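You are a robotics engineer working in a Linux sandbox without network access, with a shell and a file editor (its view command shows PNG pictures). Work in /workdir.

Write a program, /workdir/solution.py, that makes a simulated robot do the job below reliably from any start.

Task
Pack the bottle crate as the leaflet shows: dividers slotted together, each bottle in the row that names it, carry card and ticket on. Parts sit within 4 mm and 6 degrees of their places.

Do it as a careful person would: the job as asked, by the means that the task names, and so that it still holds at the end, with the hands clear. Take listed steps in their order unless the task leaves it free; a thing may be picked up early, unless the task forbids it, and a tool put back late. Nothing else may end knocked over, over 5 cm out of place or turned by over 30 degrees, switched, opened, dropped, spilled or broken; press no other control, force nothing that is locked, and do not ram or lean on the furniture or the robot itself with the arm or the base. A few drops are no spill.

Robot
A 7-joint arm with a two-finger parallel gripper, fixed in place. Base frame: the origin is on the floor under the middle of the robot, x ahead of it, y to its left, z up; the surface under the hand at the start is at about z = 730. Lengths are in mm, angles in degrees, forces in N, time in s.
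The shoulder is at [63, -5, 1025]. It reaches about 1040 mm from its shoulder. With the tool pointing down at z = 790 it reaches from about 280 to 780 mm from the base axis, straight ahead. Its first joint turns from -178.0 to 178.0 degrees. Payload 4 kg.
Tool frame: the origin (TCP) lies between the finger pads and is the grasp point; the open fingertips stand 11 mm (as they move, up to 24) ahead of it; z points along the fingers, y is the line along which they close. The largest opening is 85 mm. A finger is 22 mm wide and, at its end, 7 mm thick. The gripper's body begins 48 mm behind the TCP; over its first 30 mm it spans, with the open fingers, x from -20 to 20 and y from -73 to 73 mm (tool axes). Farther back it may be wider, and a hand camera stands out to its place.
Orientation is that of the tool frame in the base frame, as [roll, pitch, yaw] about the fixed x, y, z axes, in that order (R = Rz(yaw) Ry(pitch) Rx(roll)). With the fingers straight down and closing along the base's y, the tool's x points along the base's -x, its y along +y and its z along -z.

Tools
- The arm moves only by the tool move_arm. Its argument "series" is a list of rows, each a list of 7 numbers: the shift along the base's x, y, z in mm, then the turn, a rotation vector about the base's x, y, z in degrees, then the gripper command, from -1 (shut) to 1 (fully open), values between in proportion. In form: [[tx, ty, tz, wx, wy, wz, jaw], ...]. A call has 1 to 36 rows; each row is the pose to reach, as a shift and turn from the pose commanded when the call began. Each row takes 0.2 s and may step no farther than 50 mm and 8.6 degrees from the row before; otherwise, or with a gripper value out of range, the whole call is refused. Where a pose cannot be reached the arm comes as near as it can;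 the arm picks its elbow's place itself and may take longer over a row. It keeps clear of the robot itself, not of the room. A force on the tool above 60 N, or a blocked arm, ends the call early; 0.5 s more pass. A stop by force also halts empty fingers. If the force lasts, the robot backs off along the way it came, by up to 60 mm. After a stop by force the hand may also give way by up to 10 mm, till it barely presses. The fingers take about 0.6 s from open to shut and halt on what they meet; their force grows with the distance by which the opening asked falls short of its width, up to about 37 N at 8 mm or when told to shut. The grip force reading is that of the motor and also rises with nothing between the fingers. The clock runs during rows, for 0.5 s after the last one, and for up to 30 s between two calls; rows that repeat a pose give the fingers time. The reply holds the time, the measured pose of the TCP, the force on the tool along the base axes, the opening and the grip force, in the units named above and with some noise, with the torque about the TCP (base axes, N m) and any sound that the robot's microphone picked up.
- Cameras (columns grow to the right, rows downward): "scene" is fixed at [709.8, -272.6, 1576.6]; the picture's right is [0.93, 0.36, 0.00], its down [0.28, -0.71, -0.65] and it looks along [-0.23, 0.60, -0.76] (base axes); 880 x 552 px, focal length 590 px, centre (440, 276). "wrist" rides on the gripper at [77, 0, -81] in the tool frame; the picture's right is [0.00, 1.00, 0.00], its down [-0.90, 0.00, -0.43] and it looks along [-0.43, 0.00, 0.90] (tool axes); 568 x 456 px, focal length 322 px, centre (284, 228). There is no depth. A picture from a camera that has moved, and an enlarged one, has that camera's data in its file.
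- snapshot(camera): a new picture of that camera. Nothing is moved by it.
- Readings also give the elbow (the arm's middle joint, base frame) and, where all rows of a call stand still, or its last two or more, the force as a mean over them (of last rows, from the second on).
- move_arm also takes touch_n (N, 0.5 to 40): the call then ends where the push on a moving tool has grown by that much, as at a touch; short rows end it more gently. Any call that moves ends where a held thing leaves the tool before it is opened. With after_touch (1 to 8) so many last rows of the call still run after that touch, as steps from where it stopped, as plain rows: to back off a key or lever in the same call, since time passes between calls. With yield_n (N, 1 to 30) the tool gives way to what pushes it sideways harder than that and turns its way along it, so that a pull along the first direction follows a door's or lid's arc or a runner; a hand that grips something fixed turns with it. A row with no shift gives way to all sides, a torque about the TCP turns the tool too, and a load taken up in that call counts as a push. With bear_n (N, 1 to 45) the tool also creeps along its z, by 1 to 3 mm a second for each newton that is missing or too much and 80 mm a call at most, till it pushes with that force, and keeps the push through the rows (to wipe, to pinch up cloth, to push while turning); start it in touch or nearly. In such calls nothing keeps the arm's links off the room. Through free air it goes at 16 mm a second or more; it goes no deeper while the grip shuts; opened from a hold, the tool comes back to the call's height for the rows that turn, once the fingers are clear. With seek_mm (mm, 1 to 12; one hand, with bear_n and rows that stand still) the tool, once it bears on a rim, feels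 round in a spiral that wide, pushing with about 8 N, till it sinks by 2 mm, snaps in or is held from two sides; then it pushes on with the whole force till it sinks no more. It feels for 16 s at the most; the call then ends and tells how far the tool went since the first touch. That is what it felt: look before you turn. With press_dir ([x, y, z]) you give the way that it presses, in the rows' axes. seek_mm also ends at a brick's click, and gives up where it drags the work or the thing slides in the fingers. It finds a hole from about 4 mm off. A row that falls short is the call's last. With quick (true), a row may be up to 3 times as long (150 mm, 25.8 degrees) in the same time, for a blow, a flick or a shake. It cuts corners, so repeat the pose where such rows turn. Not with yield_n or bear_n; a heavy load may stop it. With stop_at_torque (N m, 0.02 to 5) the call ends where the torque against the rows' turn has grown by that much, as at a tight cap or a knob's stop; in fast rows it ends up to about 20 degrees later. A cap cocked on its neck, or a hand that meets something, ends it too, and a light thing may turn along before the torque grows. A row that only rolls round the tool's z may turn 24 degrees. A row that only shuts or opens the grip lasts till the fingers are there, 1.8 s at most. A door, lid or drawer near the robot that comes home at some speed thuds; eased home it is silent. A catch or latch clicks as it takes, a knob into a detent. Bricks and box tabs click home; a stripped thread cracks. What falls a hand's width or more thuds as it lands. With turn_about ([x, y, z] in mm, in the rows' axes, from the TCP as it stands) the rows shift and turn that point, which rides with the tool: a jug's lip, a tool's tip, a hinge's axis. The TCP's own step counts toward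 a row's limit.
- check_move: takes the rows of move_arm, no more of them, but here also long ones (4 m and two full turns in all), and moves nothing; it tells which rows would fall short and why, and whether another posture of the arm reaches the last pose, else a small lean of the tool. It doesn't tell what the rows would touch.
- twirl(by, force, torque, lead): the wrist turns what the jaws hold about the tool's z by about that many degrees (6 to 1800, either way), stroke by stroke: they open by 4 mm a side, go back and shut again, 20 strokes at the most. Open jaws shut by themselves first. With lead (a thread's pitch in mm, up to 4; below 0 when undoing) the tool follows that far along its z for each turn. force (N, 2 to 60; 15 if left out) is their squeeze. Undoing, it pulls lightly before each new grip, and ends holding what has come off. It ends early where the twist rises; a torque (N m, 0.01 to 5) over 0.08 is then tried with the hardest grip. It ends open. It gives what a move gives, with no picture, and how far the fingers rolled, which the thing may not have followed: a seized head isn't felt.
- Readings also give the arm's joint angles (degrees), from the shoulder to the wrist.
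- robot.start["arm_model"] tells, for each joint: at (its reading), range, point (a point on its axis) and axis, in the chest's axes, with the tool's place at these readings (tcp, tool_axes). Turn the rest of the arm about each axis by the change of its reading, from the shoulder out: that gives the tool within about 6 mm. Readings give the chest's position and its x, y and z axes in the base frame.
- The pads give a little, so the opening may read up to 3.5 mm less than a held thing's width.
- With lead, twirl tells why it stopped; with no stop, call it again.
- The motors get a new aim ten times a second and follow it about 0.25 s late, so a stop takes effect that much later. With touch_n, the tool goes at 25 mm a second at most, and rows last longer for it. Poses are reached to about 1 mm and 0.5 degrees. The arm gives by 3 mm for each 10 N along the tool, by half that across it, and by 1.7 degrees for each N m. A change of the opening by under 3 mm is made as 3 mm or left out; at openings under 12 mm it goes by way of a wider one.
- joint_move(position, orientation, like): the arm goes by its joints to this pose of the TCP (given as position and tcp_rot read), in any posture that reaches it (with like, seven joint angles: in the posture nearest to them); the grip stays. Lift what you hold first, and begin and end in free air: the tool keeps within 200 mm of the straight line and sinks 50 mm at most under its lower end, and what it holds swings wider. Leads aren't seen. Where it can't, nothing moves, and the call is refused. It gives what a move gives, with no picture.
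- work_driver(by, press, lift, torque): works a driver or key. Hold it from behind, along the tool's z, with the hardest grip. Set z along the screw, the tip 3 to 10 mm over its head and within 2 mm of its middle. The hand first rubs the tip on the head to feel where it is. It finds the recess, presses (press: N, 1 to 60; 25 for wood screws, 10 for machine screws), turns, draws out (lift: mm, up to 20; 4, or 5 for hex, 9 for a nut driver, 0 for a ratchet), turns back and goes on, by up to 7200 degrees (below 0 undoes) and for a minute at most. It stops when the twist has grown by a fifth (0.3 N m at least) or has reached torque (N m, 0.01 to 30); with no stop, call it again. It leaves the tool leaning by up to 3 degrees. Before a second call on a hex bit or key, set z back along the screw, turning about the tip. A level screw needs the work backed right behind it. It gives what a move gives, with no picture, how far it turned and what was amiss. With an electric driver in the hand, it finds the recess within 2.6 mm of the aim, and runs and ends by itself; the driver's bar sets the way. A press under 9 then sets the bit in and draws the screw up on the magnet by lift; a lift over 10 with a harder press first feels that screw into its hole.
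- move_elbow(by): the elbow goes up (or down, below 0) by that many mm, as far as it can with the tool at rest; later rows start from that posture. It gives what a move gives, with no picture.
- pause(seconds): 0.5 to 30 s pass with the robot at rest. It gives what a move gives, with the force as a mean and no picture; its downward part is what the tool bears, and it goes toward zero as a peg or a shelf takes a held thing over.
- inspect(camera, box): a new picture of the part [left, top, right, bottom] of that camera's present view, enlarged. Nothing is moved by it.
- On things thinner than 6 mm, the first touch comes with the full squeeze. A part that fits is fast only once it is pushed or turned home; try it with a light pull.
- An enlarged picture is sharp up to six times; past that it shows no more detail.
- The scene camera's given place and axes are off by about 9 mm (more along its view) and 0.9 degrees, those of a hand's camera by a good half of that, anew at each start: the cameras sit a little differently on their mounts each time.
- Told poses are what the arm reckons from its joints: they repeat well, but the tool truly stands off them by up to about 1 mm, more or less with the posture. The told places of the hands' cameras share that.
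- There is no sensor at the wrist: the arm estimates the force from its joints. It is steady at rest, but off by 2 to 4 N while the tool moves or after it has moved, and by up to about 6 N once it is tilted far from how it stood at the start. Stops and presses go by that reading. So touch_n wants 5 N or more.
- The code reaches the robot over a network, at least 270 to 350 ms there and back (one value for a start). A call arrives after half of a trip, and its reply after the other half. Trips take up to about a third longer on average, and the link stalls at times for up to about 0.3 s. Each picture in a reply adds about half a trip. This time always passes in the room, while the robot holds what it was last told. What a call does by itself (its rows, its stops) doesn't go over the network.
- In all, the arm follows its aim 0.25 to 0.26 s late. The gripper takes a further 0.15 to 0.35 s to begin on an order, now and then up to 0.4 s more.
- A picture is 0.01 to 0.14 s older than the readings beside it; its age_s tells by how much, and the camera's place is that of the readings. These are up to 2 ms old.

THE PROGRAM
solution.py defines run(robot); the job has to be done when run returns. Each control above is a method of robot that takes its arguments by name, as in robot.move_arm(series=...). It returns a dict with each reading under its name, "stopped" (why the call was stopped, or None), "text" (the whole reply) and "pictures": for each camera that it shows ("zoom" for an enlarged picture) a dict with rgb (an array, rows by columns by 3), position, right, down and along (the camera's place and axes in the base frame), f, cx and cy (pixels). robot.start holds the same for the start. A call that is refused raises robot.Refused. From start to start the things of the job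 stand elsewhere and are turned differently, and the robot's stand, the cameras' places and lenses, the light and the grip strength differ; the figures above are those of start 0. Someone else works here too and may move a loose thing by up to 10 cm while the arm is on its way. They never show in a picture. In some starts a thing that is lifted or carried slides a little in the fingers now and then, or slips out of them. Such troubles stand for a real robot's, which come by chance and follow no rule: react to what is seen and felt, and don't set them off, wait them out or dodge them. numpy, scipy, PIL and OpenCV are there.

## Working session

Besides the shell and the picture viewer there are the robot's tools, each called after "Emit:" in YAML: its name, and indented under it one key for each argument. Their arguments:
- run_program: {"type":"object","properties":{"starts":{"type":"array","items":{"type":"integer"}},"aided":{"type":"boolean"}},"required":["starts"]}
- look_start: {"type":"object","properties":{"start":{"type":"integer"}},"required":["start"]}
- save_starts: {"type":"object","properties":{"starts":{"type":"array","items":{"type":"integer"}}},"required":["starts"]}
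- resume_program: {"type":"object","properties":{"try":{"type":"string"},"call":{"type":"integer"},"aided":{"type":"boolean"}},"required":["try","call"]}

Start 0 reads:
t: 0.0
position: [445.8, 301.6, 1040.2]
tcp_rot: [180.0, 0.0, -180.0]
wrist_force: [0.0, 0.0, 0.0]
torque: [0.0, 0.0, 0.0]
width: 85.2
grasp_force: 0.1
joint angles: [32.2, 25.8, -9.2, 74.6, 4.1, 79.9, 138.8]
elbow: [217.3, 92.2, 1404.0]
chest position: [0.2, 0.0, 1024.9]
chest axes: [[1.0, 0.0, 0.0], [0.0, 1.0, 0.0], [0.0, 0.0, 1.0]]
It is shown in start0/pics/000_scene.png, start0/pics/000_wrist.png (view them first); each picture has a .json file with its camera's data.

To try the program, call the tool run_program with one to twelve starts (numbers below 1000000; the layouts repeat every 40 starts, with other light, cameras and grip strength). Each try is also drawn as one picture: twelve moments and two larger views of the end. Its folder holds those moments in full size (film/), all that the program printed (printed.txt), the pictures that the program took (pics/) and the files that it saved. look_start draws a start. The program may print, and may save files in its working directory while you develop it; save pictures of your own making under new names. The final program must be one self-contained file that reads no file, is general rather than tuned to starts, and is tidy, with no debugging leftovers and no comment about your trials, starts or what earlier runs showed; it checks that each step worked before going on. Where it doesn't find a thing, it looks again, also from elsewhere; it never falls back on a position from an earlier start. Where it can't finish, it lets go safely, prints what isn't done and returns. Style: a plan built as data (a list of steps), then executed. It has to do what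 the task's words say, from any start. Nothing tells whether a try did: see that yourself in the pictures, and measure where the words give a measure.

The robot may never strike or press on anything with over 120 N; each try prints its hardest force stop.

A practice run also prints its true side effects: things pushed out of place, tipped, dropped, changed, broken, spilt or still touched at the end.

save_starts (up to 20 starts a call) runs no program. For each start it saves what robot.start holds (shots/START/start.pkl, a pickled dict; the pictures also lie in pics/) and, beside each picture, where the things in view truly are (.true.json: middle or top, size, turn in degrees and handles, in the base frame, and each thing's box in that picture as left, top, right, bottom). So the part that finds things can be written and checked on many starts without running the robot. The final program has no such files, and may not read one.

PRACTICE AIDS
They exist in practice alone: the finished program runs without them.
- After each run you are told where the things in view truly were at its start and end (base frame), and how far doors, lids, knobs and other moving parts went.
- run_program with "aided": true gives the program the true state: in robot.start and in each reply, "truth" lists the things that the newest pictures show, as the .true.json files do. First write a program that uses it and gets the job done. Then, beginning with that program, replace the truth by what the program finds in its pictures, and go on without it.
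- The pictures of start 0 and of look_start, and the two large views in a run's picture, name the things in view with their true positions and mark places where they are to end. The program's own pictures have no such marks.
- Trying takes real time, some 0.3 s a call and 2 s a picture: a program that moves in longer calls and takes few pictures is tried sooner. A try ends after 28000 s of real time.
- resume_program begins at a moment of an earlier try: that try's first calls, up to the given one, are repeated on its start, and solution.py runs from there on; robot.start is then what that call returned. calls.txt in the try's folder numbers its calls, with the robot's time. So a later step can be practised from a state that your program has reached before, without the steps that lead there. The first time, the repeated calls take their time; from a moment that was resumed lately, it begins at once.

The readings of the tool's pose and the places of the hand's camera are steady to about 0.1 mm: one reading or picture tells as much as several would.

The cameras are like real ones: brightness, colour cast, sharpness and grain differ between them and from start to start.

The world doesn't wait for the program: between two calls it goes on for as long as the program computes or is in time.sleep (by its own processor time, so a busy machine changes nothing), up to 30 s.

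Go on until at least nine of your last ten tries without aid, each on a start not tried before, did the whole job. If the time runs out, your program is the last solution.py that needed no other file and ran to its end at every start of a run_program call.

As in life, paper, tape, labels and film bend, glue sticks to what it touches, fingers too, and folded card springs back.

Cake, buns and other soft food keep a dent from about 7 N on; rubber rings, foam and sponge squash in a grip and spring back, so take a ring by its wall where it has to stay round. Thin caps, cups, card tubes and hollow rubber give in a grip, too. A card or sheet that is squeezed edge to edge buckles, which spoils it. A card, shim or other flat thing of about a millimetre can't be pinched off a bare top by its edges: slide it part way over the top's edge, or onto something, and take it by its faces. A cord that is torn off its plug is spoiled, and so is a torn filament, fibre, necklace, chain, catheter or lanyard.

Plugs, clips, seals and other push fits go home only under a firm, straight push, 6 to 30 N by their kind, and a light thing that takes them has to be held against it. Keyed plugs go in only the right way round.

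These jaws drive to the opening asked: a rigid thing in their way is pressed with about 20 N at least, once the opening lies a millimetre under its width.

```bash
cd /workdir; ls -laR . | head -50; cat start0/pics/*.json; nproc; free -g; python3 -c "import cv2,scipy,numpy;print(cv2.__version__,scipy.__version__,numpy.__version__)"; pip list 2>/dev/null
```

```text
.:
total 16
drwxr-xr-x  4 agent agent 4096 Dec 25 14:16 .
drwxr-xr-x 22 root  root  4096 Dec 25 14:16 ..
drwxr-xr-x  2 agent agent 4096 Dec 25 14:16 pics
drwxr-xr-x  3 agent agent 4096 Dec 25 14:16 start0

./pics:
total 8
drwxr-xr-x 2 agent agent 4096 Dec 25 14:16 .
drwxr-xr-x 4 agent agent 4096 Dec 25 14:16 ..

./start0:
total 12
drwxr-xr-x 3 agent agent 4096 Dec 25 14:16 .
drwxr-xr-x 4 agent agent 4096 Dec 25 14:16 ..
drwxr-xr-x 2 agent agent 4096 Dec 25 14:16 pics

./start0/pics:
total 1220
drwxr-xr-x 2 agent agent   4096 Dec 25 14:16 .
drwxr-xr-x 3 agent agent   4096 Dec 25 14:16 ..
-rw-r--r-- 1 agent agent    194 Jan  1  1970 000_scene.json
-rw-r--r-- 1 agent agent 856812 Jan  1  1970 000_scene.png
-rw-r--r-- 1 agent agent    193 Jan  1  1970 000_wrist.json
-rw-r--r-- 1 agent agent 371226 Jan  1  1970 000_wrist.png
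{"position": [709.8, -272.6, 1576.6], "right": [0.9328, 0.3603, 0.0], "down": [0.275, -0.712, -0.6461], "along": [-0.2328, 0.6027, -0.7633], "f": 589.9, "cx": 440.0, "cy": 276.0, "age_s": 0.035}{"position": [369.2, 301.0, 1121.8], "right": [-0.0013, 1.0, 0.0003], "down": [0.9021, 0.0011, 0.4315], "along": [0.4315, 0.0008, -0.9021], "f": 321.5, "cx": 284.0, "cy": 228.0, "age_s": 0.014}2
               total        used        free      shared  buff/cache   available
Mem:               3           0           3           0           0           3
Swap:              0           0           0
4.12.0 1.16.1 2.3.5
```

View /workdir/start0/pics/000_scene.png

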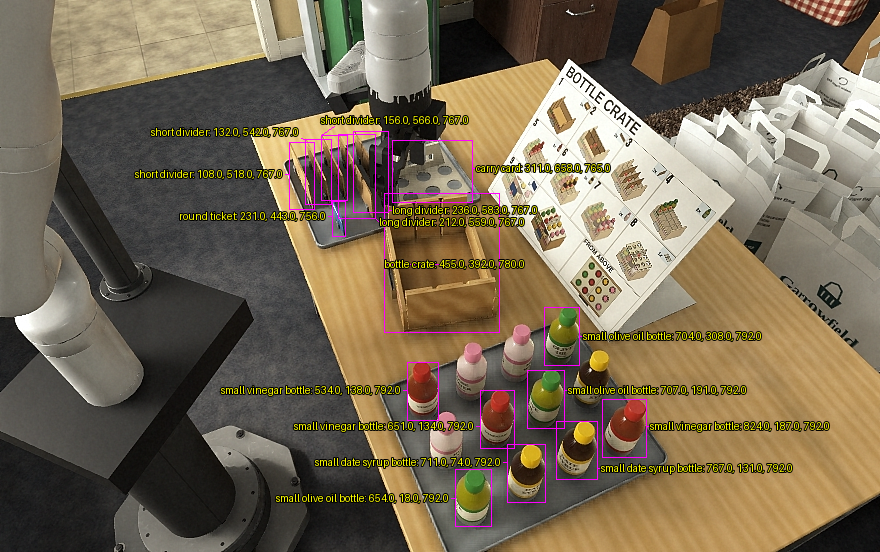

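View /workdir/start0/pics/000_wrist.png

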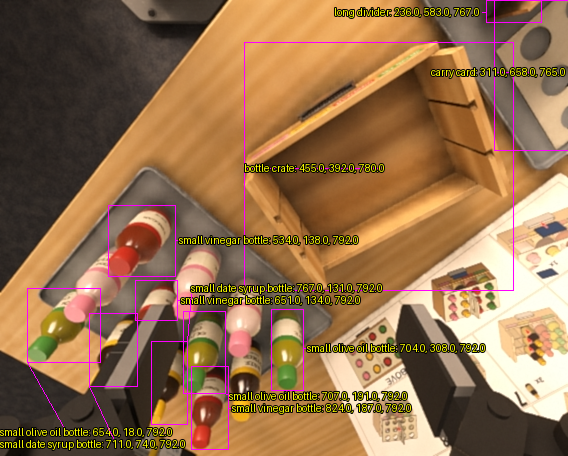

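Emit:
save_starts:
  starts: [0,1,2,3,4,5,6,7,8,9,10,11,12,13,14,15,16,17,18,19]

```text
shots/0: start.pkl, pics/000_scene.true.json, pics/000_wrist.true.json
shots/1: start.pkl, pics/000_scene.true.json, pics/000_wrist.true.json
shots/2: start.pkl, pics/000_scene.true.json, pics/000_wrist.true.json
shots/3: start.pkl, pics/000_scene.true.json, pics/000_wrist.true.json
shots/4: start.pkl, pics/000_scene.true.json, pics/000_wrist.true.json
shots/5: start.pkl, pics/000_scene.true.json, pics/000_wrist.true.json
shots/6: start.pkl, pics/000_scene.true.json, pics/000_wrist.true.json
shots/7: start.pkl, pics/000_scene.true.json, pics/000_wrist.true.json
shots/8: start.pkl, pics/000_scene.true.json, pics/000_wrist.true.json
shots/9: start.pkl, pics/000_scene.true.json, pics/000_wrist.true.json
shots/10: start.pkl, pics/000_scene.true.json, pics/000_wrist.true.json
shots/11: start.pkl, pics/000_scene.true.json, pics/000_wrist.true.json
shots/12: start.pkl, pics/000_scene.true.json, pics/000_wrist.true.json
shots/13: start.pkl, pics/000_scene.true.json, pics/000_wrist.true.json
shots/14: start.pkl, pics/000_scene.true.json, pics/000_wrist.true.json
shots/15: start.pkl, pics/000_scene.true.json, pics/000_wrist.true.json
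shots/16: start.pkl, pics/000_scene.true.json, pics/000_wrist.true.json
shots/17: start.pkl, pics/000_scene.true.json, pics/000_wrist.true.json
shots/18: start.pkl, pics/000_scene.true.json, pics/000_wrist.true.json
shots/19: start.pkl, pics/000_scene.true.json, pics/000_wrist.true.json
```

Emit:
look_start:
  start: 1

```text
t: 0.0
position: [211.0, 408.3, 1046.9]
tcp_rot: [-179.9, 0.0, -179.9]
wrist_force: [0.0, 0.0, 0.0]
torque: [0.0, 0.0, 0.0]
width: 85.2
grasp_force: 0.1
joint angles: [67.7, 17.9, -2.6, 84.8, 0.9, 77.4, 109.7]
elbow: [114.0, 118.1, 1425.1]
chest position: [0.0, 0.1, 1024.8]
chest axes: [[1.0, 0.0004, 0.0], [-0.0004, 1.0, 0.0], [0.0, 0.0, 1.0]]
pictures: runs/002_start1/pics/000_scene.png, runs/002_start1/pics/000_wrist.png
```

```bash
cd /workdir; ls -R shots/0 runs; cat shots/0/pics/000_scene.true.json; echo; cat shots/0/pics/000_wrist.true.json; python3 -c "
import pickle
s=pickle.load(open('shots/0/start.pkl','rb'))
for k,v in s.items():
    if k!='pictures': print(k,v)
print({k:{a:(b if a!='rgb' else b.shape) for a,b in v.items()} for k,v in s['pictures'].items()})
"
```

```text
runs:
002_start1

runs/002_start1:
pics

runs/002_start1/pics:
000_scene.json
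000_scene.png
000_wrist.json
000_wrist.png

shots/0:
pics
start.pkl

shots/0/pics:
000_scene.json
000_scene.png
000_scene.true.json
000_wrist.json
000_wrist.png
000_wrist.true.json
{"time_s": 0.0, "things": [{"name": "bottle crate", "centre": [455.0, 392.0, 780.0], "size": [217.0, 172.0, 100.0], "yaw": -57.0, "tilt": 0, "foot_top_z": [730.0, 830.0], "box": [384, 193, 499, 332]}, {"name": "short divider", "centre": [108.0, 518.0, 767.0], "size": [145.0, 3.0, 66.0], "yaw": -45.0, "tilt": 0, "foot_top_z": [734.0, 800.0], "box": [289, 142, 314, 209]}, {"name": "short divider", "centre": [132.0, 542.0, 767.0], "size": [145.0, 3.0, 66.0], "yaw": -45.0, "tilt": 0, "foot_top_z": [734.0, 800.0], "box": [305, 139, 331, 204]}, {"name": "short divider", "centre": [156.0, 566.0, 767.0], "size": [145.0, 3.0, 66.0], "yaw": -45.0, "tilt": 0, "foot_top_z": [734.0, 800.0], "box": [321, 135, 347, 200]}, {"name": "long divider", "centre": [212.0, 559.0, 767.0], "size": [205.0, 3.0, 66.0], "yaw": -45.0, "tilt": 0, "foot_top_z": [734.0, 800.0], "box": [338, 134, 375, 218]}, {"name": "long divider", "centre": [236.0, 583.0, 767.0], "size": [205.0, 3.0, 66.0], "yaw": -45.0, "tilt": 0, "foot_top_z": [734.0, 800.0], "box": [353, 131, 388, 212]}, {"name": "carry card", "centre": [311.0, 658.0, 765.0], "size": [217.0, 147.0, 62.0], "yaw": -45.0, "tilt": 0, "foot_top_z": [734.0, 796.0], "box": [392, 140, 472, 202]}, {"name": "round ticket", "centre": [231.0, 443.0, 756.0], "size": [60.0, 2.0, 44.0], "yaw": -45.0, "tilt": 0, "foot_top_z": [734.0, 778.0], "box": [332, 201, 345, 236]}, {"name": "small olive oil bottle", "centre": [707.0, 191.0, 792.0], "size": [44.0, 44.0, 117.0], "yaw": -146.0, "tilt": 0, "foot_top_z": [734.0, 851.0], "box": [527, 370, 564, 428]}, {"name": "small olive oil bottle", "centre":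 [654.0, 18.0, 792.0], "size": [44.0, 44.0, 117.0], "yaw": 29.0, "tilt": 0, "foot_top_z": [734.0, 851.0], "box": [455, 469, 491, 526]}, {"name": "small olive oil bottle", "centre": [704.0, 308.0, 792.0], "size": [44.0, 44.0, 117.0], "yaw": -72.0, "tilt": 0, "foot_top_z": [734.0, 851.0], "box": [544, 307, 579, 365]}, {"name": "small vinegar bottle", "centre": [651.0, 134.0, 792.0], "size": [44.0, 44.0, 117.0], "yaw": 103.0, "tilt": 0, "foot_top_z": [734.0, 851.0], "box": [480, 390, 514, 448]}, {"name": "small vinegar bottle", "centre": [534.0, 138.0, 792.0], "size": [44.0, 44.0, 117.0], "yaw": -45.0, "tilt": 0, "foot_top_z": [734.0, 851.0], "box": [407, 362, 438, 420]}, {"name": "small vinegar bottle", "centre": [824.0, 187.0, 792.0], "size": [44.0, 44.0, 117.0], "yaw": 2.0, "tilt": 0, "foot_top_z": [734.0, 851.0], "box": [602, 399, 646, 457]}, {"name": "small date syrup bottle", "centre": [711.0, 74.0, 792.0], "size": [44.0, 44.0, 117.0], "yaw": 140.0, "tilt": 0, "foot_top_z": [734.0, 851.0], "box": [507, 444, 545, 502]}, {"name": "small date syrup bottle", "centre": [767.0, 131.0, 792.0], "size": [44.0, 44.0, 117.0], "yaw": -109.0, "tilt": 0, "foot_top_z": [734.0, 851.0], "box": [556, 421, 597, 479]}]}
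{"time_s": 0.0, "things": [{"name": "bottle crate", "centre": [455.0, 392.0, 780.0], "size": [217.0, 172.0, 100.0], "yaw": -57.0, "tilt": 0, "foot_top_z": [730.0, 830.0], "box": [244, 42, 513, 290]}, {"name": "short divider", "centre": [108.0, 518.0, 767.0], "size": [145.0, 3.0, 66.0], "yaw": -45.0, "tilt": 0, "foot_top_z": [734.0, 800.0]}, {"name": "short divider", "centre": [132.0, 542.0, 767.0], "size": [145.0, 3.0, 66.0], "yaw": -45.0, "tilt": 0, "foot_top_z": [734.0, 800.0]}, {"name": "short divider", "centre": [156.0, 566.0, 767.0], "size": [145.0, 3.0, 66.0], "yaw": -45.0, "tilt": 0, "foot_top_z": [734.0, 800.0]}, {"name": "long divider", "centre": [212.0, 559.0, 767.0], "size": [205.0, 3.0, 66.0], "yaw": -45.0, "tilt": 0, "foot_top_z": [734.0, 800.0]}, {"name": "long divider", "centre": [236.0, 583.0, 767.0], "size": [205.0, 3.0, 66.0], "yaw": -45.0, "tilt": 0, "foot_top_z": [734.0, 800.0], "box": [486, 0, 541, 22]}, {"name": "carry card", "centre": [311.0, 658.0, 765.0], "size": [217.0, 147.0, 62.0], "yaw": -45.0, "tilt": 0, "foot_top_z": [734.0, 796.0], "box": [494, 0, 568, 150]}, {"name": "round ticket", "centre": [231.0, 443.0, 756.0], "size": [60.0, 2.0, 44.0], "yaw": -45.0, "tilt": 0, "foot_top_z": [734.0, 778.0]}, {"name": "small olive oil bottle", "centre": [707.0, 191.0, 792.0], "size": [44.0, 44.0, 117.0], "yaw": -146.0, "tilt": 0, "foot_top_z": [734.0, 851.0], "box": [183, 311, 225, 393]}, {"name": "small olive oil bottle", "centre": [654.0, 18.0, 792.0], "size": [44.0, 44.0, 117.0], "yaw": 29.0, "tilt": 0, "foot_top_z": [734.0, 851.0], "box": [27, 288, 100, 362]}, {"name": "small olive oil bottle", "centre": [704.0, 308.0, 792.0], "size": [44.0, 44.0, 117.0], "yaw": -72.0, "tilt": 0, "foot_top_z": [734.0, 851.0], "box": [271, 309, 303, 390]}, {"name":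 "small vinegar bottle", "centre": [651.0, 134.0, 792.0], "size": [44.0, 44.0, 117.0], "yaw": 103.0, "tilt": 0, "foot_top_z": [734.0, 851.0], "box": [135, 280, 177, 320]}, {"name": "small vinegar bottle", "centre": [534.0, 138.0, 792.0], "size": [44.0, 44.0, 117.0], "yaw": -45.0, "tilt": 0, "foot_top_z": [734.0, 851.0], "box": [108, 205, 175, 276]}, {"name": "small vinegar bottle", "centre": [824.0, 187.0, 792.0], "size": [44.0, 44.0, 117.0], "yaw": 2.0, "tilt": 0, "foot_top_z": [734.0, 851.0], "box": [191, 366, 228, 449]}, {"name": "small date syrup bottle", "centre": [711.0, 74.0, 792.0], "size": [44.0, 44.0, 117.0], "yaw": 140.0, "tilt": 0, "foot_top_z": [734.0, 851.0], "box": [89, 313, 137, 386]}, {"name": "small date syrup bottle", "centre": [767.0, 131.0, 792.0], "size": [44.0, 44.0, 117.0], "yaw": -109.0, "tilt": 0, "foot_top_z": [734.0, 851.0], "box": [151, 341, 187, 424]}]}stopped None
text t: 0.0
position: [445.8, 301.6, 1040.2]
tcp_rot: [180.0, 0.0, -180.0]
wrist_force: [0.0, 0.0, 0.0]
torque: [0.0, 0.0, 0.0]
width: 85.2
grasp_force: 0.1
joint angles: [32.2, 25.8, -9.2, 74.6, 4.1, 79.9, 138.8]
elbow: [217.3, 92.2, 1404.0]
chest position: [0.2, 0.0, 1024.9]
chest axes: [[1.0, 0.0, 0.0], [0.0, 1.0, 0.0], [0.0, 0.0, 1.0]]
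t 0.0
position [445.8, 301.6, 1040.2]
tcp_rot [180.0, 0.0, -180.0]
wrist_force [0.0, 0.0, 0.0]
torque [0.0, 0.0, 0.0]
width 85.2
grasp_force 0.1
joint angles [32.2, 25.8, -9.2, 74.6, 4.1, 79.9, 138.8]
elbow [217.3, 92.2, 1404.0]
chest position [0.2, 0.0, 1024.9]
chest axes [[1.0, 0.0, 0.0], [0.0, 1.0, 0.0], [0.0, 0.0, 1.0]]
arm_model {'at': [32.17, 25.79, -9.22, 74.57, 4.05, 79.91, 138.84], 'range': [[-175.0, 175.0], [-126.0, 126.0], [-175.0, 175.0], [2.0, 145.0], [-175.0, 175.0], [-117.0, 117.0], [-175.0, 175.0]], 'point': [[60.0, 0.0, -128.4], [62.9, -4.6, 0.0], [143.7, 38.8, 189.4], [217.1, 92.4, 379.3], [367.4, 232.4, 343.4], [445.7, 301.2, 325.0], [445.7, 301.5, 157.5]], 'axis': [[0.0, 0.0, 1.0], [-0.5325, 0.8464, 0.0], [-0.3682, -0.2317, -0.9004], [-0.6477, 0.7587, 0.0697], [-0.7409, -0.6486, 0.1743], [-0.6587, 0.7524, 0.0001], [-0.0006, -0.0007, 1.0]], 'slides': [False, False, False, False, False, False, False], 'tcp': [445.8, 301.6, 15.5], 'tool_axes': [[-1.0, -0.0007, -0.0006], [-0.0007, 1.0, 0.0007], [0.0006, 0.0007, -1.0]]}
{'scene': {'position': array([ 709.8, -272.6, 1576.6]), 'right': array([0.9328, 0.3603, 0.    ]), 'down': array([ 0.275 , -0.712 , -0.6461]), 'along': array([-0.2328,  0.6027, -0.7633]), 'f': 589.9, 'cx': 440.0, 'cy': 276.0, 'age_s': 0.035, 'rgb': (552, 880, 3)}, 'wrist': {'position': array([ 369.2,  301. , 1121.8]), 'right': array([-1.3e-03,  1.0e+00,  3.0e-04]), 'down': array([0.9021, 0.0011, 0.4315]), 'along': array([ 4.315e-01,  8.000e-04, -9.021e-01]), 'f': 321.5, 'cx': 284.0, 'cy': 228.0, 'age_s': 0.014, 'rgb': (456, 568, 3)}}
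```

View /workdir/runs/002_start1/pics/000_scene.png

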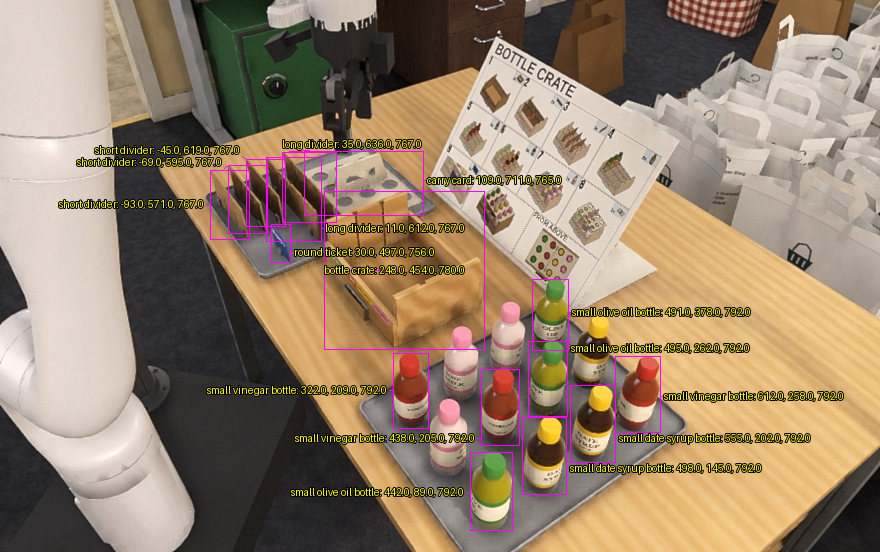

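View /workdir/runs/002_start1/pics/000_wrist.png

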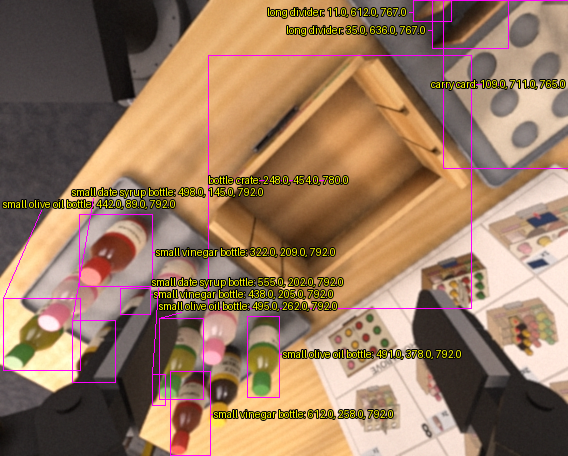

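```bash
cd /workdir; mkdir -p tmp; cat > mont.py <<'E'
import pickle,numpy as np,cv2,sys,json
for g in range(0,20,6):
    ims=[]
    for s in range(g,min(g+6,20)):
        d=pickle.load(open(f'shots/{s}/start.pkl','rb'))
        im=d['pictures']['scene']['rgb'][:,:,::-1].copy()
        cv2.putText(im,str(s),(10,30),0,1,(0,0,255),2)
        ims.append(im)
    while len(ims)<6: ims.append(ims[0]*0)
    cv2.imwrite(f'tmp/m{g}.png',np.vstack([np.hstack(ims[i:i+2]) for i in (0,2,4)]))
for s in range(20):
    d=pickle.load(open(f'shots/{s}/start.pkl','rb'))
    t=json.load(open(f'shots/{s}/pics/000_scene.true.json'))['things']
    print(s,d['position'],d['tcp_rot'],d['chest position'],d['joint angles'],d['pictures']['scene']['position'],d['pictures']['scene']['f'],d['pictures']['wrist']['f'])
    print('   ',[(x['name'][:12],x['centre'],x['yaw']) for x in t if 'small' not in x['name']])
    print('   ',set((x['name'],tuple(x['size'])) for x in t))
E
python3 mont.py
```

```text
0 [445.8, 301.6, 1040.2] [180.0, 0.0, -180.0] [0.2, 0.0, 1024.9] [32.2, 25.8, -9.2, 74.6, 4.1, 79.9, 138.8] [ 709.8 -272.6 1576.6] 589.9 321.5
    [('bottle crate', [455.0, 392.0, 780.0], -57.0), ('short divide', [108.0, 518.0, 767.0], -45.0), ('short divide', [132.0, 542.0, 767.0], -45.0), ('short divide', [156.0, 566.0, 767.0], -45.0), ('long divider', [212.0, 559.0, 767.0], -45.0), ('long divider', [236.0, 583.0, 767.0], -45.0), ('carry card', [311.0, 658.0, 765.0], -45.0), ('round ticket', [231.0, 443.0, 756.0], -45.0)]
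    {('long divider', (205.0, 3.0, 66.0)), ('bottle crate', (217.0, 172.0, 100.0)), ('small vinegar bottle', (44.0, 44.0, 117.0)), ('small date syrup bottle', (44.0, 44.0, 117.0)), ('round ticket', (60.0, 2.0, 44.0)), ('small olive oil bottle', (44.0, 44.0, 117.0)), ('short divider', (145.0, 3.0, 66.0)), ('carry card', (217.0, 147.0, 62.0))}
1 [211.0, 408.3, 1046.9] [-179.9, 0.0, -179.9] [0.0, 0.1, 1024.8] [67.7, 17.9, -2.6, 84.8, 0.9, 77.4, 109.7] [ 455.2 -315.4 1480.1] 658.8 321.5
    [('bottle crate', [248.0, 454.0, 780.0], -45.0), ('short divide', [-93.0, 571.0, 767.0], -45.0), ('short divide', [-69.0, 595.0, 767.0], -45.0), ('short divide', [-45.0, 619.0, 767.0], -45.0), ('long divider', [11.0, 612.0, 767.0], -45.0), ('long divider', [35.0, 636.0, 767.0], -45.0), ('carry card', [109.0, 711.0, 765.0], -45.0), ('round ticket', [30.0, 497.0, 756.0], -45.0)]
    {('long divider', (205.0, 3.0, 66.0)), ('bottle crate', (217.0, 172.0, 100.0)), ('small vinegar bottle', (44.0, 44.0, 117.0)), ('small date syrup bottle', (44.0, 44.0, 117.0)), ('round ticket', (60.0, 2.0, 44.0)), ('small olive oil bottle', (44.0, 44.0, 117.0)), ('short divider', (145.0, 3.0, 66.0)), ('carry card', (217.0, 147.0, 62.0))}
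2 [472.4, 166.8, 1020.5] [179.9, 0.1, -179.9] [0.1, 0.1, 1024.8] [-8.1, 26.3, -46.0, 85.7, 19.2, 75.9, 140.6] [-391.2  569.3 1494.3] 549.0 321.5
    [('bottle crate', [325.0, 360.0, 780.0], -50.0), ('short divide', [-19.0, 485.0, 767.0], -47.0), ('short divide', [5.0, 508.0, 767.0], -47.0), ('short divide', [30.0, 531.0, 767.0], -47.0), ('long divider', [86.0, 521.0, 767.0], -47.0), ('long divider', [111.0, 545.0, 767.0], -47.0), ('carry card', [188.0, 617.0, 765.0], -47.0), ('round ticket', [101.0, 406.0, 756.0], -47.0)]
    {('long divider', (205.0, 3.0, 66.0)), ('bottle crate', (217.0, 172.0, 100.0)), ('small vinegar bottle', (44.0, 44.0, 117.0)), ('small date syrup bottle', (44.0, 44.0, 117.0)), ('round ticket', (60.0, 2.0, 44.0)), ('small olive oil bottle', (44.0, 44.0, 117.0)), ('short divider', (145.0, 3.0, 66.0)), ('carry card', (217.0, 147.0, 62.0))}
3 [428.1, 272.6, 1077.8] [180.0, 0.0, -180.0] [-0.0, -0.1, 1024.8] [30.1, 20.7, -9.5, 75.4, 3.3, 84.1, 140.7] [ 476.1 -317.9 1651.9] 632.8 321.5
    [('bottle crate', [399.0, 315.0, 780.0], -52.0), ('short divide', [4.0, 457.0, 767.0], -44.0), ('short divide', [28.0, 481.0, 767.0], -44.0), ('short divide', [51.0, 506.0, 767.0], -44.0), ('long divider', [107.0, 499.0, 767.0], -44.0), ('long divider', [131.0, 524.0, 767.0], -44.0), ('carry card', [204.0, 600.0, 765.0], -44.0), ('round ticket', [128.0, 384.0, 756.0], -44.0)]
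    {('long divider', (205.0, 3.0, 66.0)), ('bottle crate', (217.0, 172.0, 100.0)), ('small vinegar bottle', (44.0, 44.0, 117.0)), ('small date syrup bottle', (44.0, 44.0, 117.0)), ('round ticket', (60.0, 2.0, 44.0)), ('small olive oil bottle', (44.0, 44.0, 117.0)), ('short divider', (145.0, 3.0, 66.0)), ('carry card', (217.0, 147.0, 62.0))}
4 [496.8, -159.9, 997.6] [-180.0, 0.0, 179.9] [0.0, 0.1, 1024.7] [8.6, 27.4, 44.7, 86.8, -19.7, 73.9, -141.7] [ 237.6 -739.3 1407.2] 624.7 321.5
    [('bottle crate', [449.0, 7.0, 780.0], -87.0), ('short divide', [275.0, 400.0, 767.0], -90.0), ('short divide', [309.0, 401.0, 767.0], -90.0), ('short divide', [343.0, 401.0, 767.0], -90.0), ('long divider', [377.0, 356.0, 767.0], -90.0), ('long divider', [411.0, 356.0, 767.0], -90.0), ('carry card', [517.0, 357.0, 765.0], -90.0), ('round ticket', [310.0, 261.0, 756.0], -90.0)]
    {('long divider', (205.0, 3.0, 66.0)), ('bottle crate', (217.0, 172.0, 100.0)), ('small vinegar bottle', (44.0, 44.0, 117.0)), ('small date syrup bottle', (44.0, 44.0, 117.0)), ('round ticket', (60.0, 2.0, 44.0)), ('small olive oil bottle', (44.0, 44.0, 117.0)), ('short divider', (145.0, 3.0, 66.0)), ('carry card', (217.0, 147.0, 62.0))}
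5 [289.1, 341.9, 1031.9] [-180.0, 0.0, 180.0] [-0.0, -0.0, 1024.7] [56.0, 15.2, 0.0, 91.4, 0.0, 73.4, 124.1] [ 701.2 -223.8 1380.2] 632.8 321.5
    [('bottle crate', [262.0, 433.0, 780.0], -50.0), ('short divide', [-112.0, 571.0, 767.0], -43.0), ('short divide', [-89.0, 596.0, 767.0], -43.0), ('short divide', [-66.0, 621.0, 767.0], -43.0), ('long divider', [-10.0, 615.0, 767.0], -43.0), ('long divider', [13.0, 640.0, 767.0], -43.0), ('carry card', [85.0, 717.0, 765.0], -43.0), ('round ticket', [13.0, 500.0, 756.0], -43.0)]
    {('long divider', (205.0, 3.0, 66.0)), ('bottle crate', (217.0, 172.0, 100.0)), ('small vinegar bottle', (44.0, 44.0, 117.0)), ('small date syrup bottle', (44.0, 44.0, 117.0)), ('round ticket', (60.0, 2.0, 44.0)), ('small olive oil bottle', (44.0, 44.0, 117.0)), ('short divider', (145.0, 3.0, 66.0)), ('carry card', (217.0, 147.0, 62.0))}
6 [437.5, 141.0, 1094.6] [180.0, 0.0, 180.0] [0.1, -0.1, 1024.8] [-23.4, 24.0, -66.6, 82.0, 21.9, 88.2, 138.0] [-287.9  579.7 1468.4] 559.2 321.5
    [('bottle crate', [456.0, 325.0, 780.0], -40.0), ('short divide', [82.0, 466.0, 767.0], -46.0), ('short divide', [106.0, 490.0, 767.0], -46.0), ('short divide', [131.0, 513.0, 767.0], -46.0), ('long divider', [187.0, 504.0, 767.0], -46.0), ('long divider', [211.0, 528.0, 767.0], -46.0), ('carry card', [288.0, 601.0, 765.0], -46.0), ('round ticket', [203.0, 389.0, 756.0], -46.0)]
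    {('long divider', (205.0, 3.0, 66.0)), ('bottle crate', (217.0, 172.0, 100.0)), ('small vinegar bottle', (44.0, 44.0, 117.0)), ('small date syrup bottle', (44.0, 44.0, 117.0)), ('round ticket', (60.0, 2.0, 44.0)), ('small olive oil bottle', (44.0, 44.0, 117.0)), ('short divider', (145.0, 3.0, 66.0)), ('carry card', (217.0, 147.0, 62.0))}
7 [463.5, 138.1, 1078.5] [180.0, 0.1, 180.0] [0.0, -0.2, 1024.9] [-16.2, 23.6, -53.4, 80.6, 18.8, 85.1, 143.6] [ 150.4 -639.1 1374. ] 647.9 321.5
    [('bottle crate', [429.0, 176.0, 780.0], -90.0), ('short divide', [283.0, 511.0, 767.0], -90.0), ('short divide', [317.0, 511.0, 767.0], -90.0), ('short divide', [351.0, 510.0, 767.0], -90.0), ('long divider', [384.0, 465.0, 767.0], -90.0), ('long divider', [418.0, 465.0, 767.0], -90.0), ('carry card', [524.0, 464.0, 765.0], -90.0), ('round ticket', [316.0, 371.0, 756.0], -90.0)]
    {('long divider', (205.0, 3.0, 66.0)), ('bottle crate', (217.0, 172.0, 100.0)), ('small vinegar bottle', (44.0, 44.0, 117.0)), ('small date syrup bottle', (44.0, 44.0, 117.0)), ('round ticket', (60.0, 2.0, 44.0)), ('small olive oil bottle', (44.0, 44.0, 117.0)), ('short divider', (145.0, 3.0, 66.0)), ('carry card', (217.0, 147.0, 62.0))}
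8 [428.6, 197.9, 1003.0] [-180.0, -0.1, -180.0] [0.0, -0.0, 1025.0] [2.2, 21.3, -36.0, 92.9, 13.0, 70.1, 139.2] [-249.6  607.3 1661.4] 522.3 321.5
    [('bottle crate', [319.0, 431.0, 780.0], -67.0), ('short divide', [-33.0, 567.0, 767.0], -45.0), ('short divide', [-9.0, 591.0, 767.0], -45.0), ('short divide', [14.0, 615.0, 767.0], -45.0), ('long divider', [70.0, 608.0, 767.0], -45.0), ('long divider', [94.0, 632.0, 767.0], -45.0), ('carry card', [168.0, 708.0, 765.0], -45.0), ('round ticket', [90.0, 493.0, 756.0], -45.0)]
    {('long divider', (205.0, 3.0, 66.0)), ('bottle crate', (217.0, 172.0, 100.0)), ('small vinegar bottle', (44.0, 44.0, 117.0)), ('small date syrup bottle', (44.0, 44.0, 117.0)), ('round ticket', (60.0, 2.0, 44.0)), ('small olive oil bottle', (44.0, 44.0, 117.0)), ('short divider', (145.0, 3.0, 66.0)), ('carry card', (217.0, 147.0, 62.0))}
9 [269.3, 372.7, 1087.7] [180.0, 0.0, 180.0] [0.1, 0.1, 1024.9] [62.6, 15.7, 2.9, 80.2, -0.8, 84.1, 120.3] [ 643.7 -362.1 1450.1] 653.3 321.5
    [('bottle crate', [381.0, 371.0, 780.0], -24.0), ('short divide', [30.0, 502.0, 767.0], -44.0), ('short divide', [54.0, 526.0, 767.0], -44.0), ('short divide', [78.0, 551.0, 767.0], -44.0), ('long divider', [134.0, 544.0, 767.0], -44.0), ('long divider', [157.0, 568.0, 767.0], -44.0), ('carry card', [231.0, 644.0, 765.0], -44.0), ('round ticket', [155.0, 429.0, 756.0], -44.0)]
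    {('long divider', (205.0, 3.0, 66.0)), ('bottle crate', (217.0, 172.0, 100.0)), ('small vinegar bottle', (44.0, 44.0, 117.0)), ('small date syrup bottle', (44.0, 44.0, 117.0)), ('round ticket', (60.0, 2.0, 44.0)), ('small olive oil bottle', (44.0, 44.0, 117.0)), ('short divider', (145.0, 3.0, 66.0)), ('carry card', (217.0, 147.0, 62.0))}
10 [325.0, 325.8, 1043.9] [-180.0, 0.0, -180.0] [-0.0, 0.0, 1024.8] [49.0, 15.9, -2.3, 88.2, 0.6, 75.9, 128.7] [-271.1  711.  1674.5] 506.5 321.5
    [('bottle crate', [330.0, 507.0, 780.0], -48.0), ('short divide', [-70.0, 662.0, 767.0], -45.0), ('short divide', [-45.0, 686.0, 767.0], -45.0), ('short divide', [-21.0, 710.0, 767.0], -45.0), ('long divider', [35.0, 702.0, 767.0], -45.0), ('long divider', [59.0, 726.0, 767.0], -45.0), ('carry card', [134.0, 801.0, 765.0], -45.0), ('round ticket', [53.0, 587.0, 756.0], -45.0)]
    {('long divider', (205.0, 3.0, 66.0)), ('bottle crate', (217.0, 172.0, 100.0)), ('small vinegar bottle', (44.0, 44.0, 117.0)), ('small date syrup bottle', (44.0, 44.0, 117.0)), ('round ticket', (60.0, 2.0, 44.0)), ('small olive oil bottle', (44.0, 44.0, 117.0)), ('short divider', (145.0, 3.0, 66.0)), ('carry card', (217.0, 147.0, 62.0))}
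11 [373.1, 296.8, 1028.5] [180.0, 0.1, -179.9] [0.0, -0.0, 1024.9] [37.4, 18.2, -8.1, 88.1, 2.7, 73.8, 134.2] [-210.1  632.3 1671.2] 520.9 321.5
    [('bottle crate', [340.0, 506.0, 780.0], -47.0), ('short divide', [-2.0, 606.0, 767.0], -40.0), ('short divide', [20.0, 632.0, 767.0], -40.0), ('short divide', [42.0, 658.0, 767.0], -40.0), ('long divider', [98.0, 655.0, 767.0], -40.0), ('long divider', [120.0, 681.0, 767.0], -40.0), ('carry card', [189.0, 762.0, 765.0], -40.0), ('round ticket', [127.0, 542.0, 756.0], -40.0)]
    {('long divider', (205.0, 3.0, 66.0)), ('bottle crate', (217.0, 172.0, 100.0)), ('small vinegar bottle', (44.0, 44.0, 117.0)), ('small date syrup bottle', (44.0, 44.0, 117.0)), ('round ticket', (60.0, 2.0, 44.0)), ('small olive oil bottle', (44.0, 44.0, 117.0)), ('short divider', (145.0, 3.0, 66.0)), ('carry card', (217.0, 147.0, 62.0))}
12 [248.9, 386.5, 996.7] [180.0, 0.0, -180.0] [-0.0, 0.0, 1024.8] [64.3, 19.1, 0.7, 92.5, -0.2, 68.3, 116.5] [ 564.  -339.4 1529.6] 670.3 321.5
    [('bottle crate', [410.0, 385.0, 780.0], -45.0), ('short divide', [42.0, 489.0, 767.0], -43.0), ('short divide', [65.0, 514.0, 767.0], -43.0), ('short divide', [89.0, 539.0, 767.0], -43.0), ('long divider', [145.0, 532.0, 767.0], -43.0), ('long divider', [168.0, 557.0, 767.0], -43.0), ('carry card', [241.0, 634.0, 765.0], -43.0), ('round ticket', [167.0, 418.0, 756.0], -43.0)]
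    {('long divider', (205.0, 3.0, 66.0)), ('bottle crate', (217.0, 172.0, 100.0)), ('small vinegar bottle', (44.0, 44.0, 117.0)), ('small date syrup bottle', (44.0, 44.0, 117.0)), ('round ticket', (60.0, 2.0, 44.0)), ('small olive oil bottle', (44.0, 44.0, 117.0)), ('short divider', (145.0, 3.0, 66.0)), ('carry card', (217.0, 147.0, 62.0))}
13 [371.3, 271.2, 1028.6] [180.0, 0.0, -180.0] [0.0, -0.2, 1024.6] [32.2, 16.1, -11.4, 91.2, 3.3, 73.1, 135.9] [-992.2  848.4 1846.5] 758.3 321.5
    [('bottle crate', [343.0, 345.0, 780.0], -32.0), ('short divide', [2.0, 483.0, 767.0], -45.0), ('short divide', [26.0, 507.0, 767.0], -45.0), ('short divide', [50.0, 531.0, 767.0], -45.0), ('long divider', [106.0, 523.0, 767.0], -45.0), ('long divider', [130.0, 547.0, 767.0], -45.0), ('carry card', [205.0, 622.0, 765.0], -45.0), ('round ticket', [125.0, 408.0, 756.0], -45.0)]
    {('long divider', (205.0, 3.0, 66.0)), ('bottle crate', (217.0, 172.0, 100.0)), ('small vinegar bottle', (44.0, 44.0, 117.0)), ('small date syrup bottle', (44.0, 44.0, 117.0)), ('round ticket', (60.0, 2.0, 44.0)), ('small olive oil bottle', (44.0, 44.0, 117.0)), ('short divider', (145.0, 3.0, 66.0)), ('carry card', (217.0, 147.0, 62.0))}
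14 [435.9, 146.0, 1053.3] [-180.0, 0.0, 179.9] [-0.1, 0.1, 1024.8] [-20.9, 23.6, -61.5, 88.4, 20.9, 80.5, 137.9] [ 138.   766.8 1469.3] 560.7 321.5
    [('bottle crate', [441.0, 57.0, 780.0], -80.0), ('short divide', [286.0, 401.0, 767.0], -92.0), ('short divide', [320.0, 400.0, 767.0], -92.0), ('short divide', [354.0, 399.0, 767.0], -92.0), ('long divider', [386.0, 352.0, 767.0], -92.0), ('long divider', [420.0, 351.0, 767.0], -92.0), ('carry card', [526.0, 347.0, 765.0], -92.0), ('round ticket', [314.0, 260.0, 756.0], -92.0)]
    {('long divider', (205.0, 3.0, 66.0)), ('bottle crate', (217.0, 172.0, 100.0)), ('small vinegar bottle', (44.0, 44.0, 117.0)), ('small date syrup bottle', (44.0, 44.0, 117.0)), ('round ticket', (60.0, 2.0, 44.0)), ('small olive oil bottle', (44.0, 44.0, 117.0)), ('short divider', (145.0, 3.0, 66.0)), ('carry card', (217.0, 147.0, 62.0))}
15 [432.6, 88.1, 1074.5] [-180.0, 0.1, 179.9] [0.1, 0.0, 1024.8] [-36.6, 24.1, -73.2, 88.6, 23.1, 84.5, 142.5] [ -71.8 -610.4 1953.5] 758.3 321.5
    [('bottle crate', [430.0, -23.0, 780.0], -83.0), ('short divide', [274.0, 378.0, 767.0], -91.0), ('short divide', [308.0, 377.0, 767.0], -91.0), ('short divide', [342.0, 377.0, 767.0], -91.0), ('long divider', [376.0, 331.0, 767.0], -91.0), ('long divider', [410.0, 331.0, 767.0], -91.0), ('carry card', [516.0, 329.0, 765.0], -91.0), ('round ticket', [306.0, 237.0, 756.0], -91.0)]
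    {('long divider', (205.0, 3.0, 66.0)), ('bottle crate', (217.0, 172.0, 100.0)), ('small vinegar bottle', (44.0, 44.0, 117.0)), ('small date syrup bottle', (44.0, 44.0, 117.0)), ('round ticket', (60.0, 2.0, 44.0)), ('small olive oil bottle', (44.0, 44.0, 117.0)), ('short divider', (145.0, 3.0, 66.0)), ('carry card', (217.0, 147.0, 62.0))}
16 [308.1, 341.4, 1051.5] [-180.0, 0.0, -179.9] [0.1, 0.1, 1024.7] [52.5, 15.9, -1.8, 86.7, 0.5, 77.5, 125.8] [ 696.5 -336.7 1406.8] 617.1 321.5
    [('bottle crate', [346.0, 384.0, 780.0], -41.0), ('short divide', [-65.0, 525.0, 767.0], -46.0), ('short divide', [-40.0, 548.0, 767.0], -46.0), ('short divide', [-16.0, 572.0, 767.0], -46.0), ('long divider', [40.0, 563.0, 767.0], -46.0), ('long divider', [64.0, 587.0, 767.0], -46.0), ('carry card', [140.0, 660.0, 765.0], -46.0), ('round ticket', [57.0, 448.0, 756.0], -46.0)]
    {('long divider', (205.0, 3.0, 66.0)), ('bottle crate', (217.0, 172.0, 100.0)), ('small vinegar bottle', (44.0, 44.0, 117.0)), ('small date syrup bottle', (44.0, 44.0, 117.0)), ('round ticket', (60.0, 2.0, 44.0)), ('small olive oil bottle', (44.0, 44.0, 117.0)), ('short divider', (145.0, 3.0, 66.0)), ('carry card', (217.0, 147.0, 62.0))}
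17 [432.1, -158.0, 1062.8] [180.0, 0.0, 180.0] [-0.0, 0.0, 1024.7] [-4.5, 13.4, 24.0, 88.9, -5.5, 78.8, -150.9] [  67.   837.9 1422.6] 586.6 321.5
    [('bottle crate', [456.0, 120.0, 780.0], -82.0), ('short divide', [277.0, 470.0, 767.0], -89.0), ('short divide', [311.0, 471.0, 767.0], -89.0), ('short divide', [345.0, 472.0, 767.0], -89.0), ('long divider', [380.0, 428.0, 767.0], -89.0), ('long divider', [414.0, 429.0, 767.0], -89.0), ('carry card', [520.0, 431.0, 765.0], -89.0), ('round ticket', [314.0, 331.0, 756.0], -89.0)]
    {('long divider', (205.0, 3.0, 66.0)), ('bottle crate', (217.0, 172.0, 100.0)), ('small vinegar bottle', (44.0, 44.0, 117.0)), ('small date syrup bottle', (44.0, 44.0, 117.0)), ('round ticket', (60.0, 2.0, 44.0)), ('small olive oil bottle', (44.0, 44.0, 117.0)), ('short divider', (145.0, 3.0, 66.0)), ('carry card', (217.0, 147.0, 62.0))}
18 [321.2, 283.2, 1049.0] [-180.0, 0.0, -180.0] [0.0, 0.0, 1024.8] [47.6, 11.1, 0.6, 93.5, -0.1, 75.4, 133.0] [ 468.3 -631.1 1714.9] 758.3 321.5
    [('bottle crate', [448.0, 399.0, 780.0], -54.0), ('short divide', [78.0, 535.0, 767.0], -43.0), ('short divide', [101.0, 560.0, 767.0], -43.0), ('short divide', [124.0, 585.0, 767.0], -43.0), ('long divider', [180.0, 579.0, 767.0], -43.0), ('long divider', [204.0, 604.0, 767.0], -43.0), ('carry card', [276.0, 681.0, 765.0], -43.0), ('round ticket', [203.0, 464.0, 756.0], -43.0)]
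    {('long divider', (205.0, 3.0, 66.0)), ('bottle crate', (217.0, 172.0, 100.0)), ('small vinegar bottle', (44.0, 44.0, 117.0)), ('small date syrup bottle', (44.0, 44.0, 117.0)), ('round ticket', (60.0, 2.0, 44.0)), ('small olive oil bottle', (44.0, 44.0, 117.0)), ('short divider', (145.0, 3.0, 66.0)), ('carry card', (217.0, 147.0, 62.0))}
19 [233.7, 396.2, 1069.5] [-180.0, 0.0, 180.0] [0.1, 0.1, 1024.7] [64.7, 16.9, -2.0, 82.0, 0.6, 81.1, 113.3] [ 433.4 -347.9 1477.9] 677.6 321.5
    [('bottle crate', [354.0, 436.0, 780.0], -41.0), ('short divide', [-37.0, 574.0, 767.0], -41.0), ('short divide', [-15.0, 600.0, 767.0], -41.0), ('short divide', [8.0, 625.0, 767.0], -41.0), ('long divider', [64.0, 622.0, 767.0], -41.0), ('long divider', [86.0, 647.0, 767.0], -41.0), ('carry card', [156.0, 727.0, 765.0], -41.0), ('round ticket', [91.0, 508.0, 756.0], -41.0)]
    {('long divider', (205.0, 3.0, 66.0)), ('bottle crate', (217.0, 172.0, 100.0)), ('small vinegar bottle', (44.0, 44.0, 117.0)), ('small date syrup bottle', (44.0, 44.0, 117.0)), ('round ticket', (60.0, 2.0, 44.0)), ('small olive oil bottle', (44.0, 44.0, 117.0)), ('short divider', (145.0, 3.0, 66.0)), ('carry card', (217.0, 147.0, 62.0))}
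```

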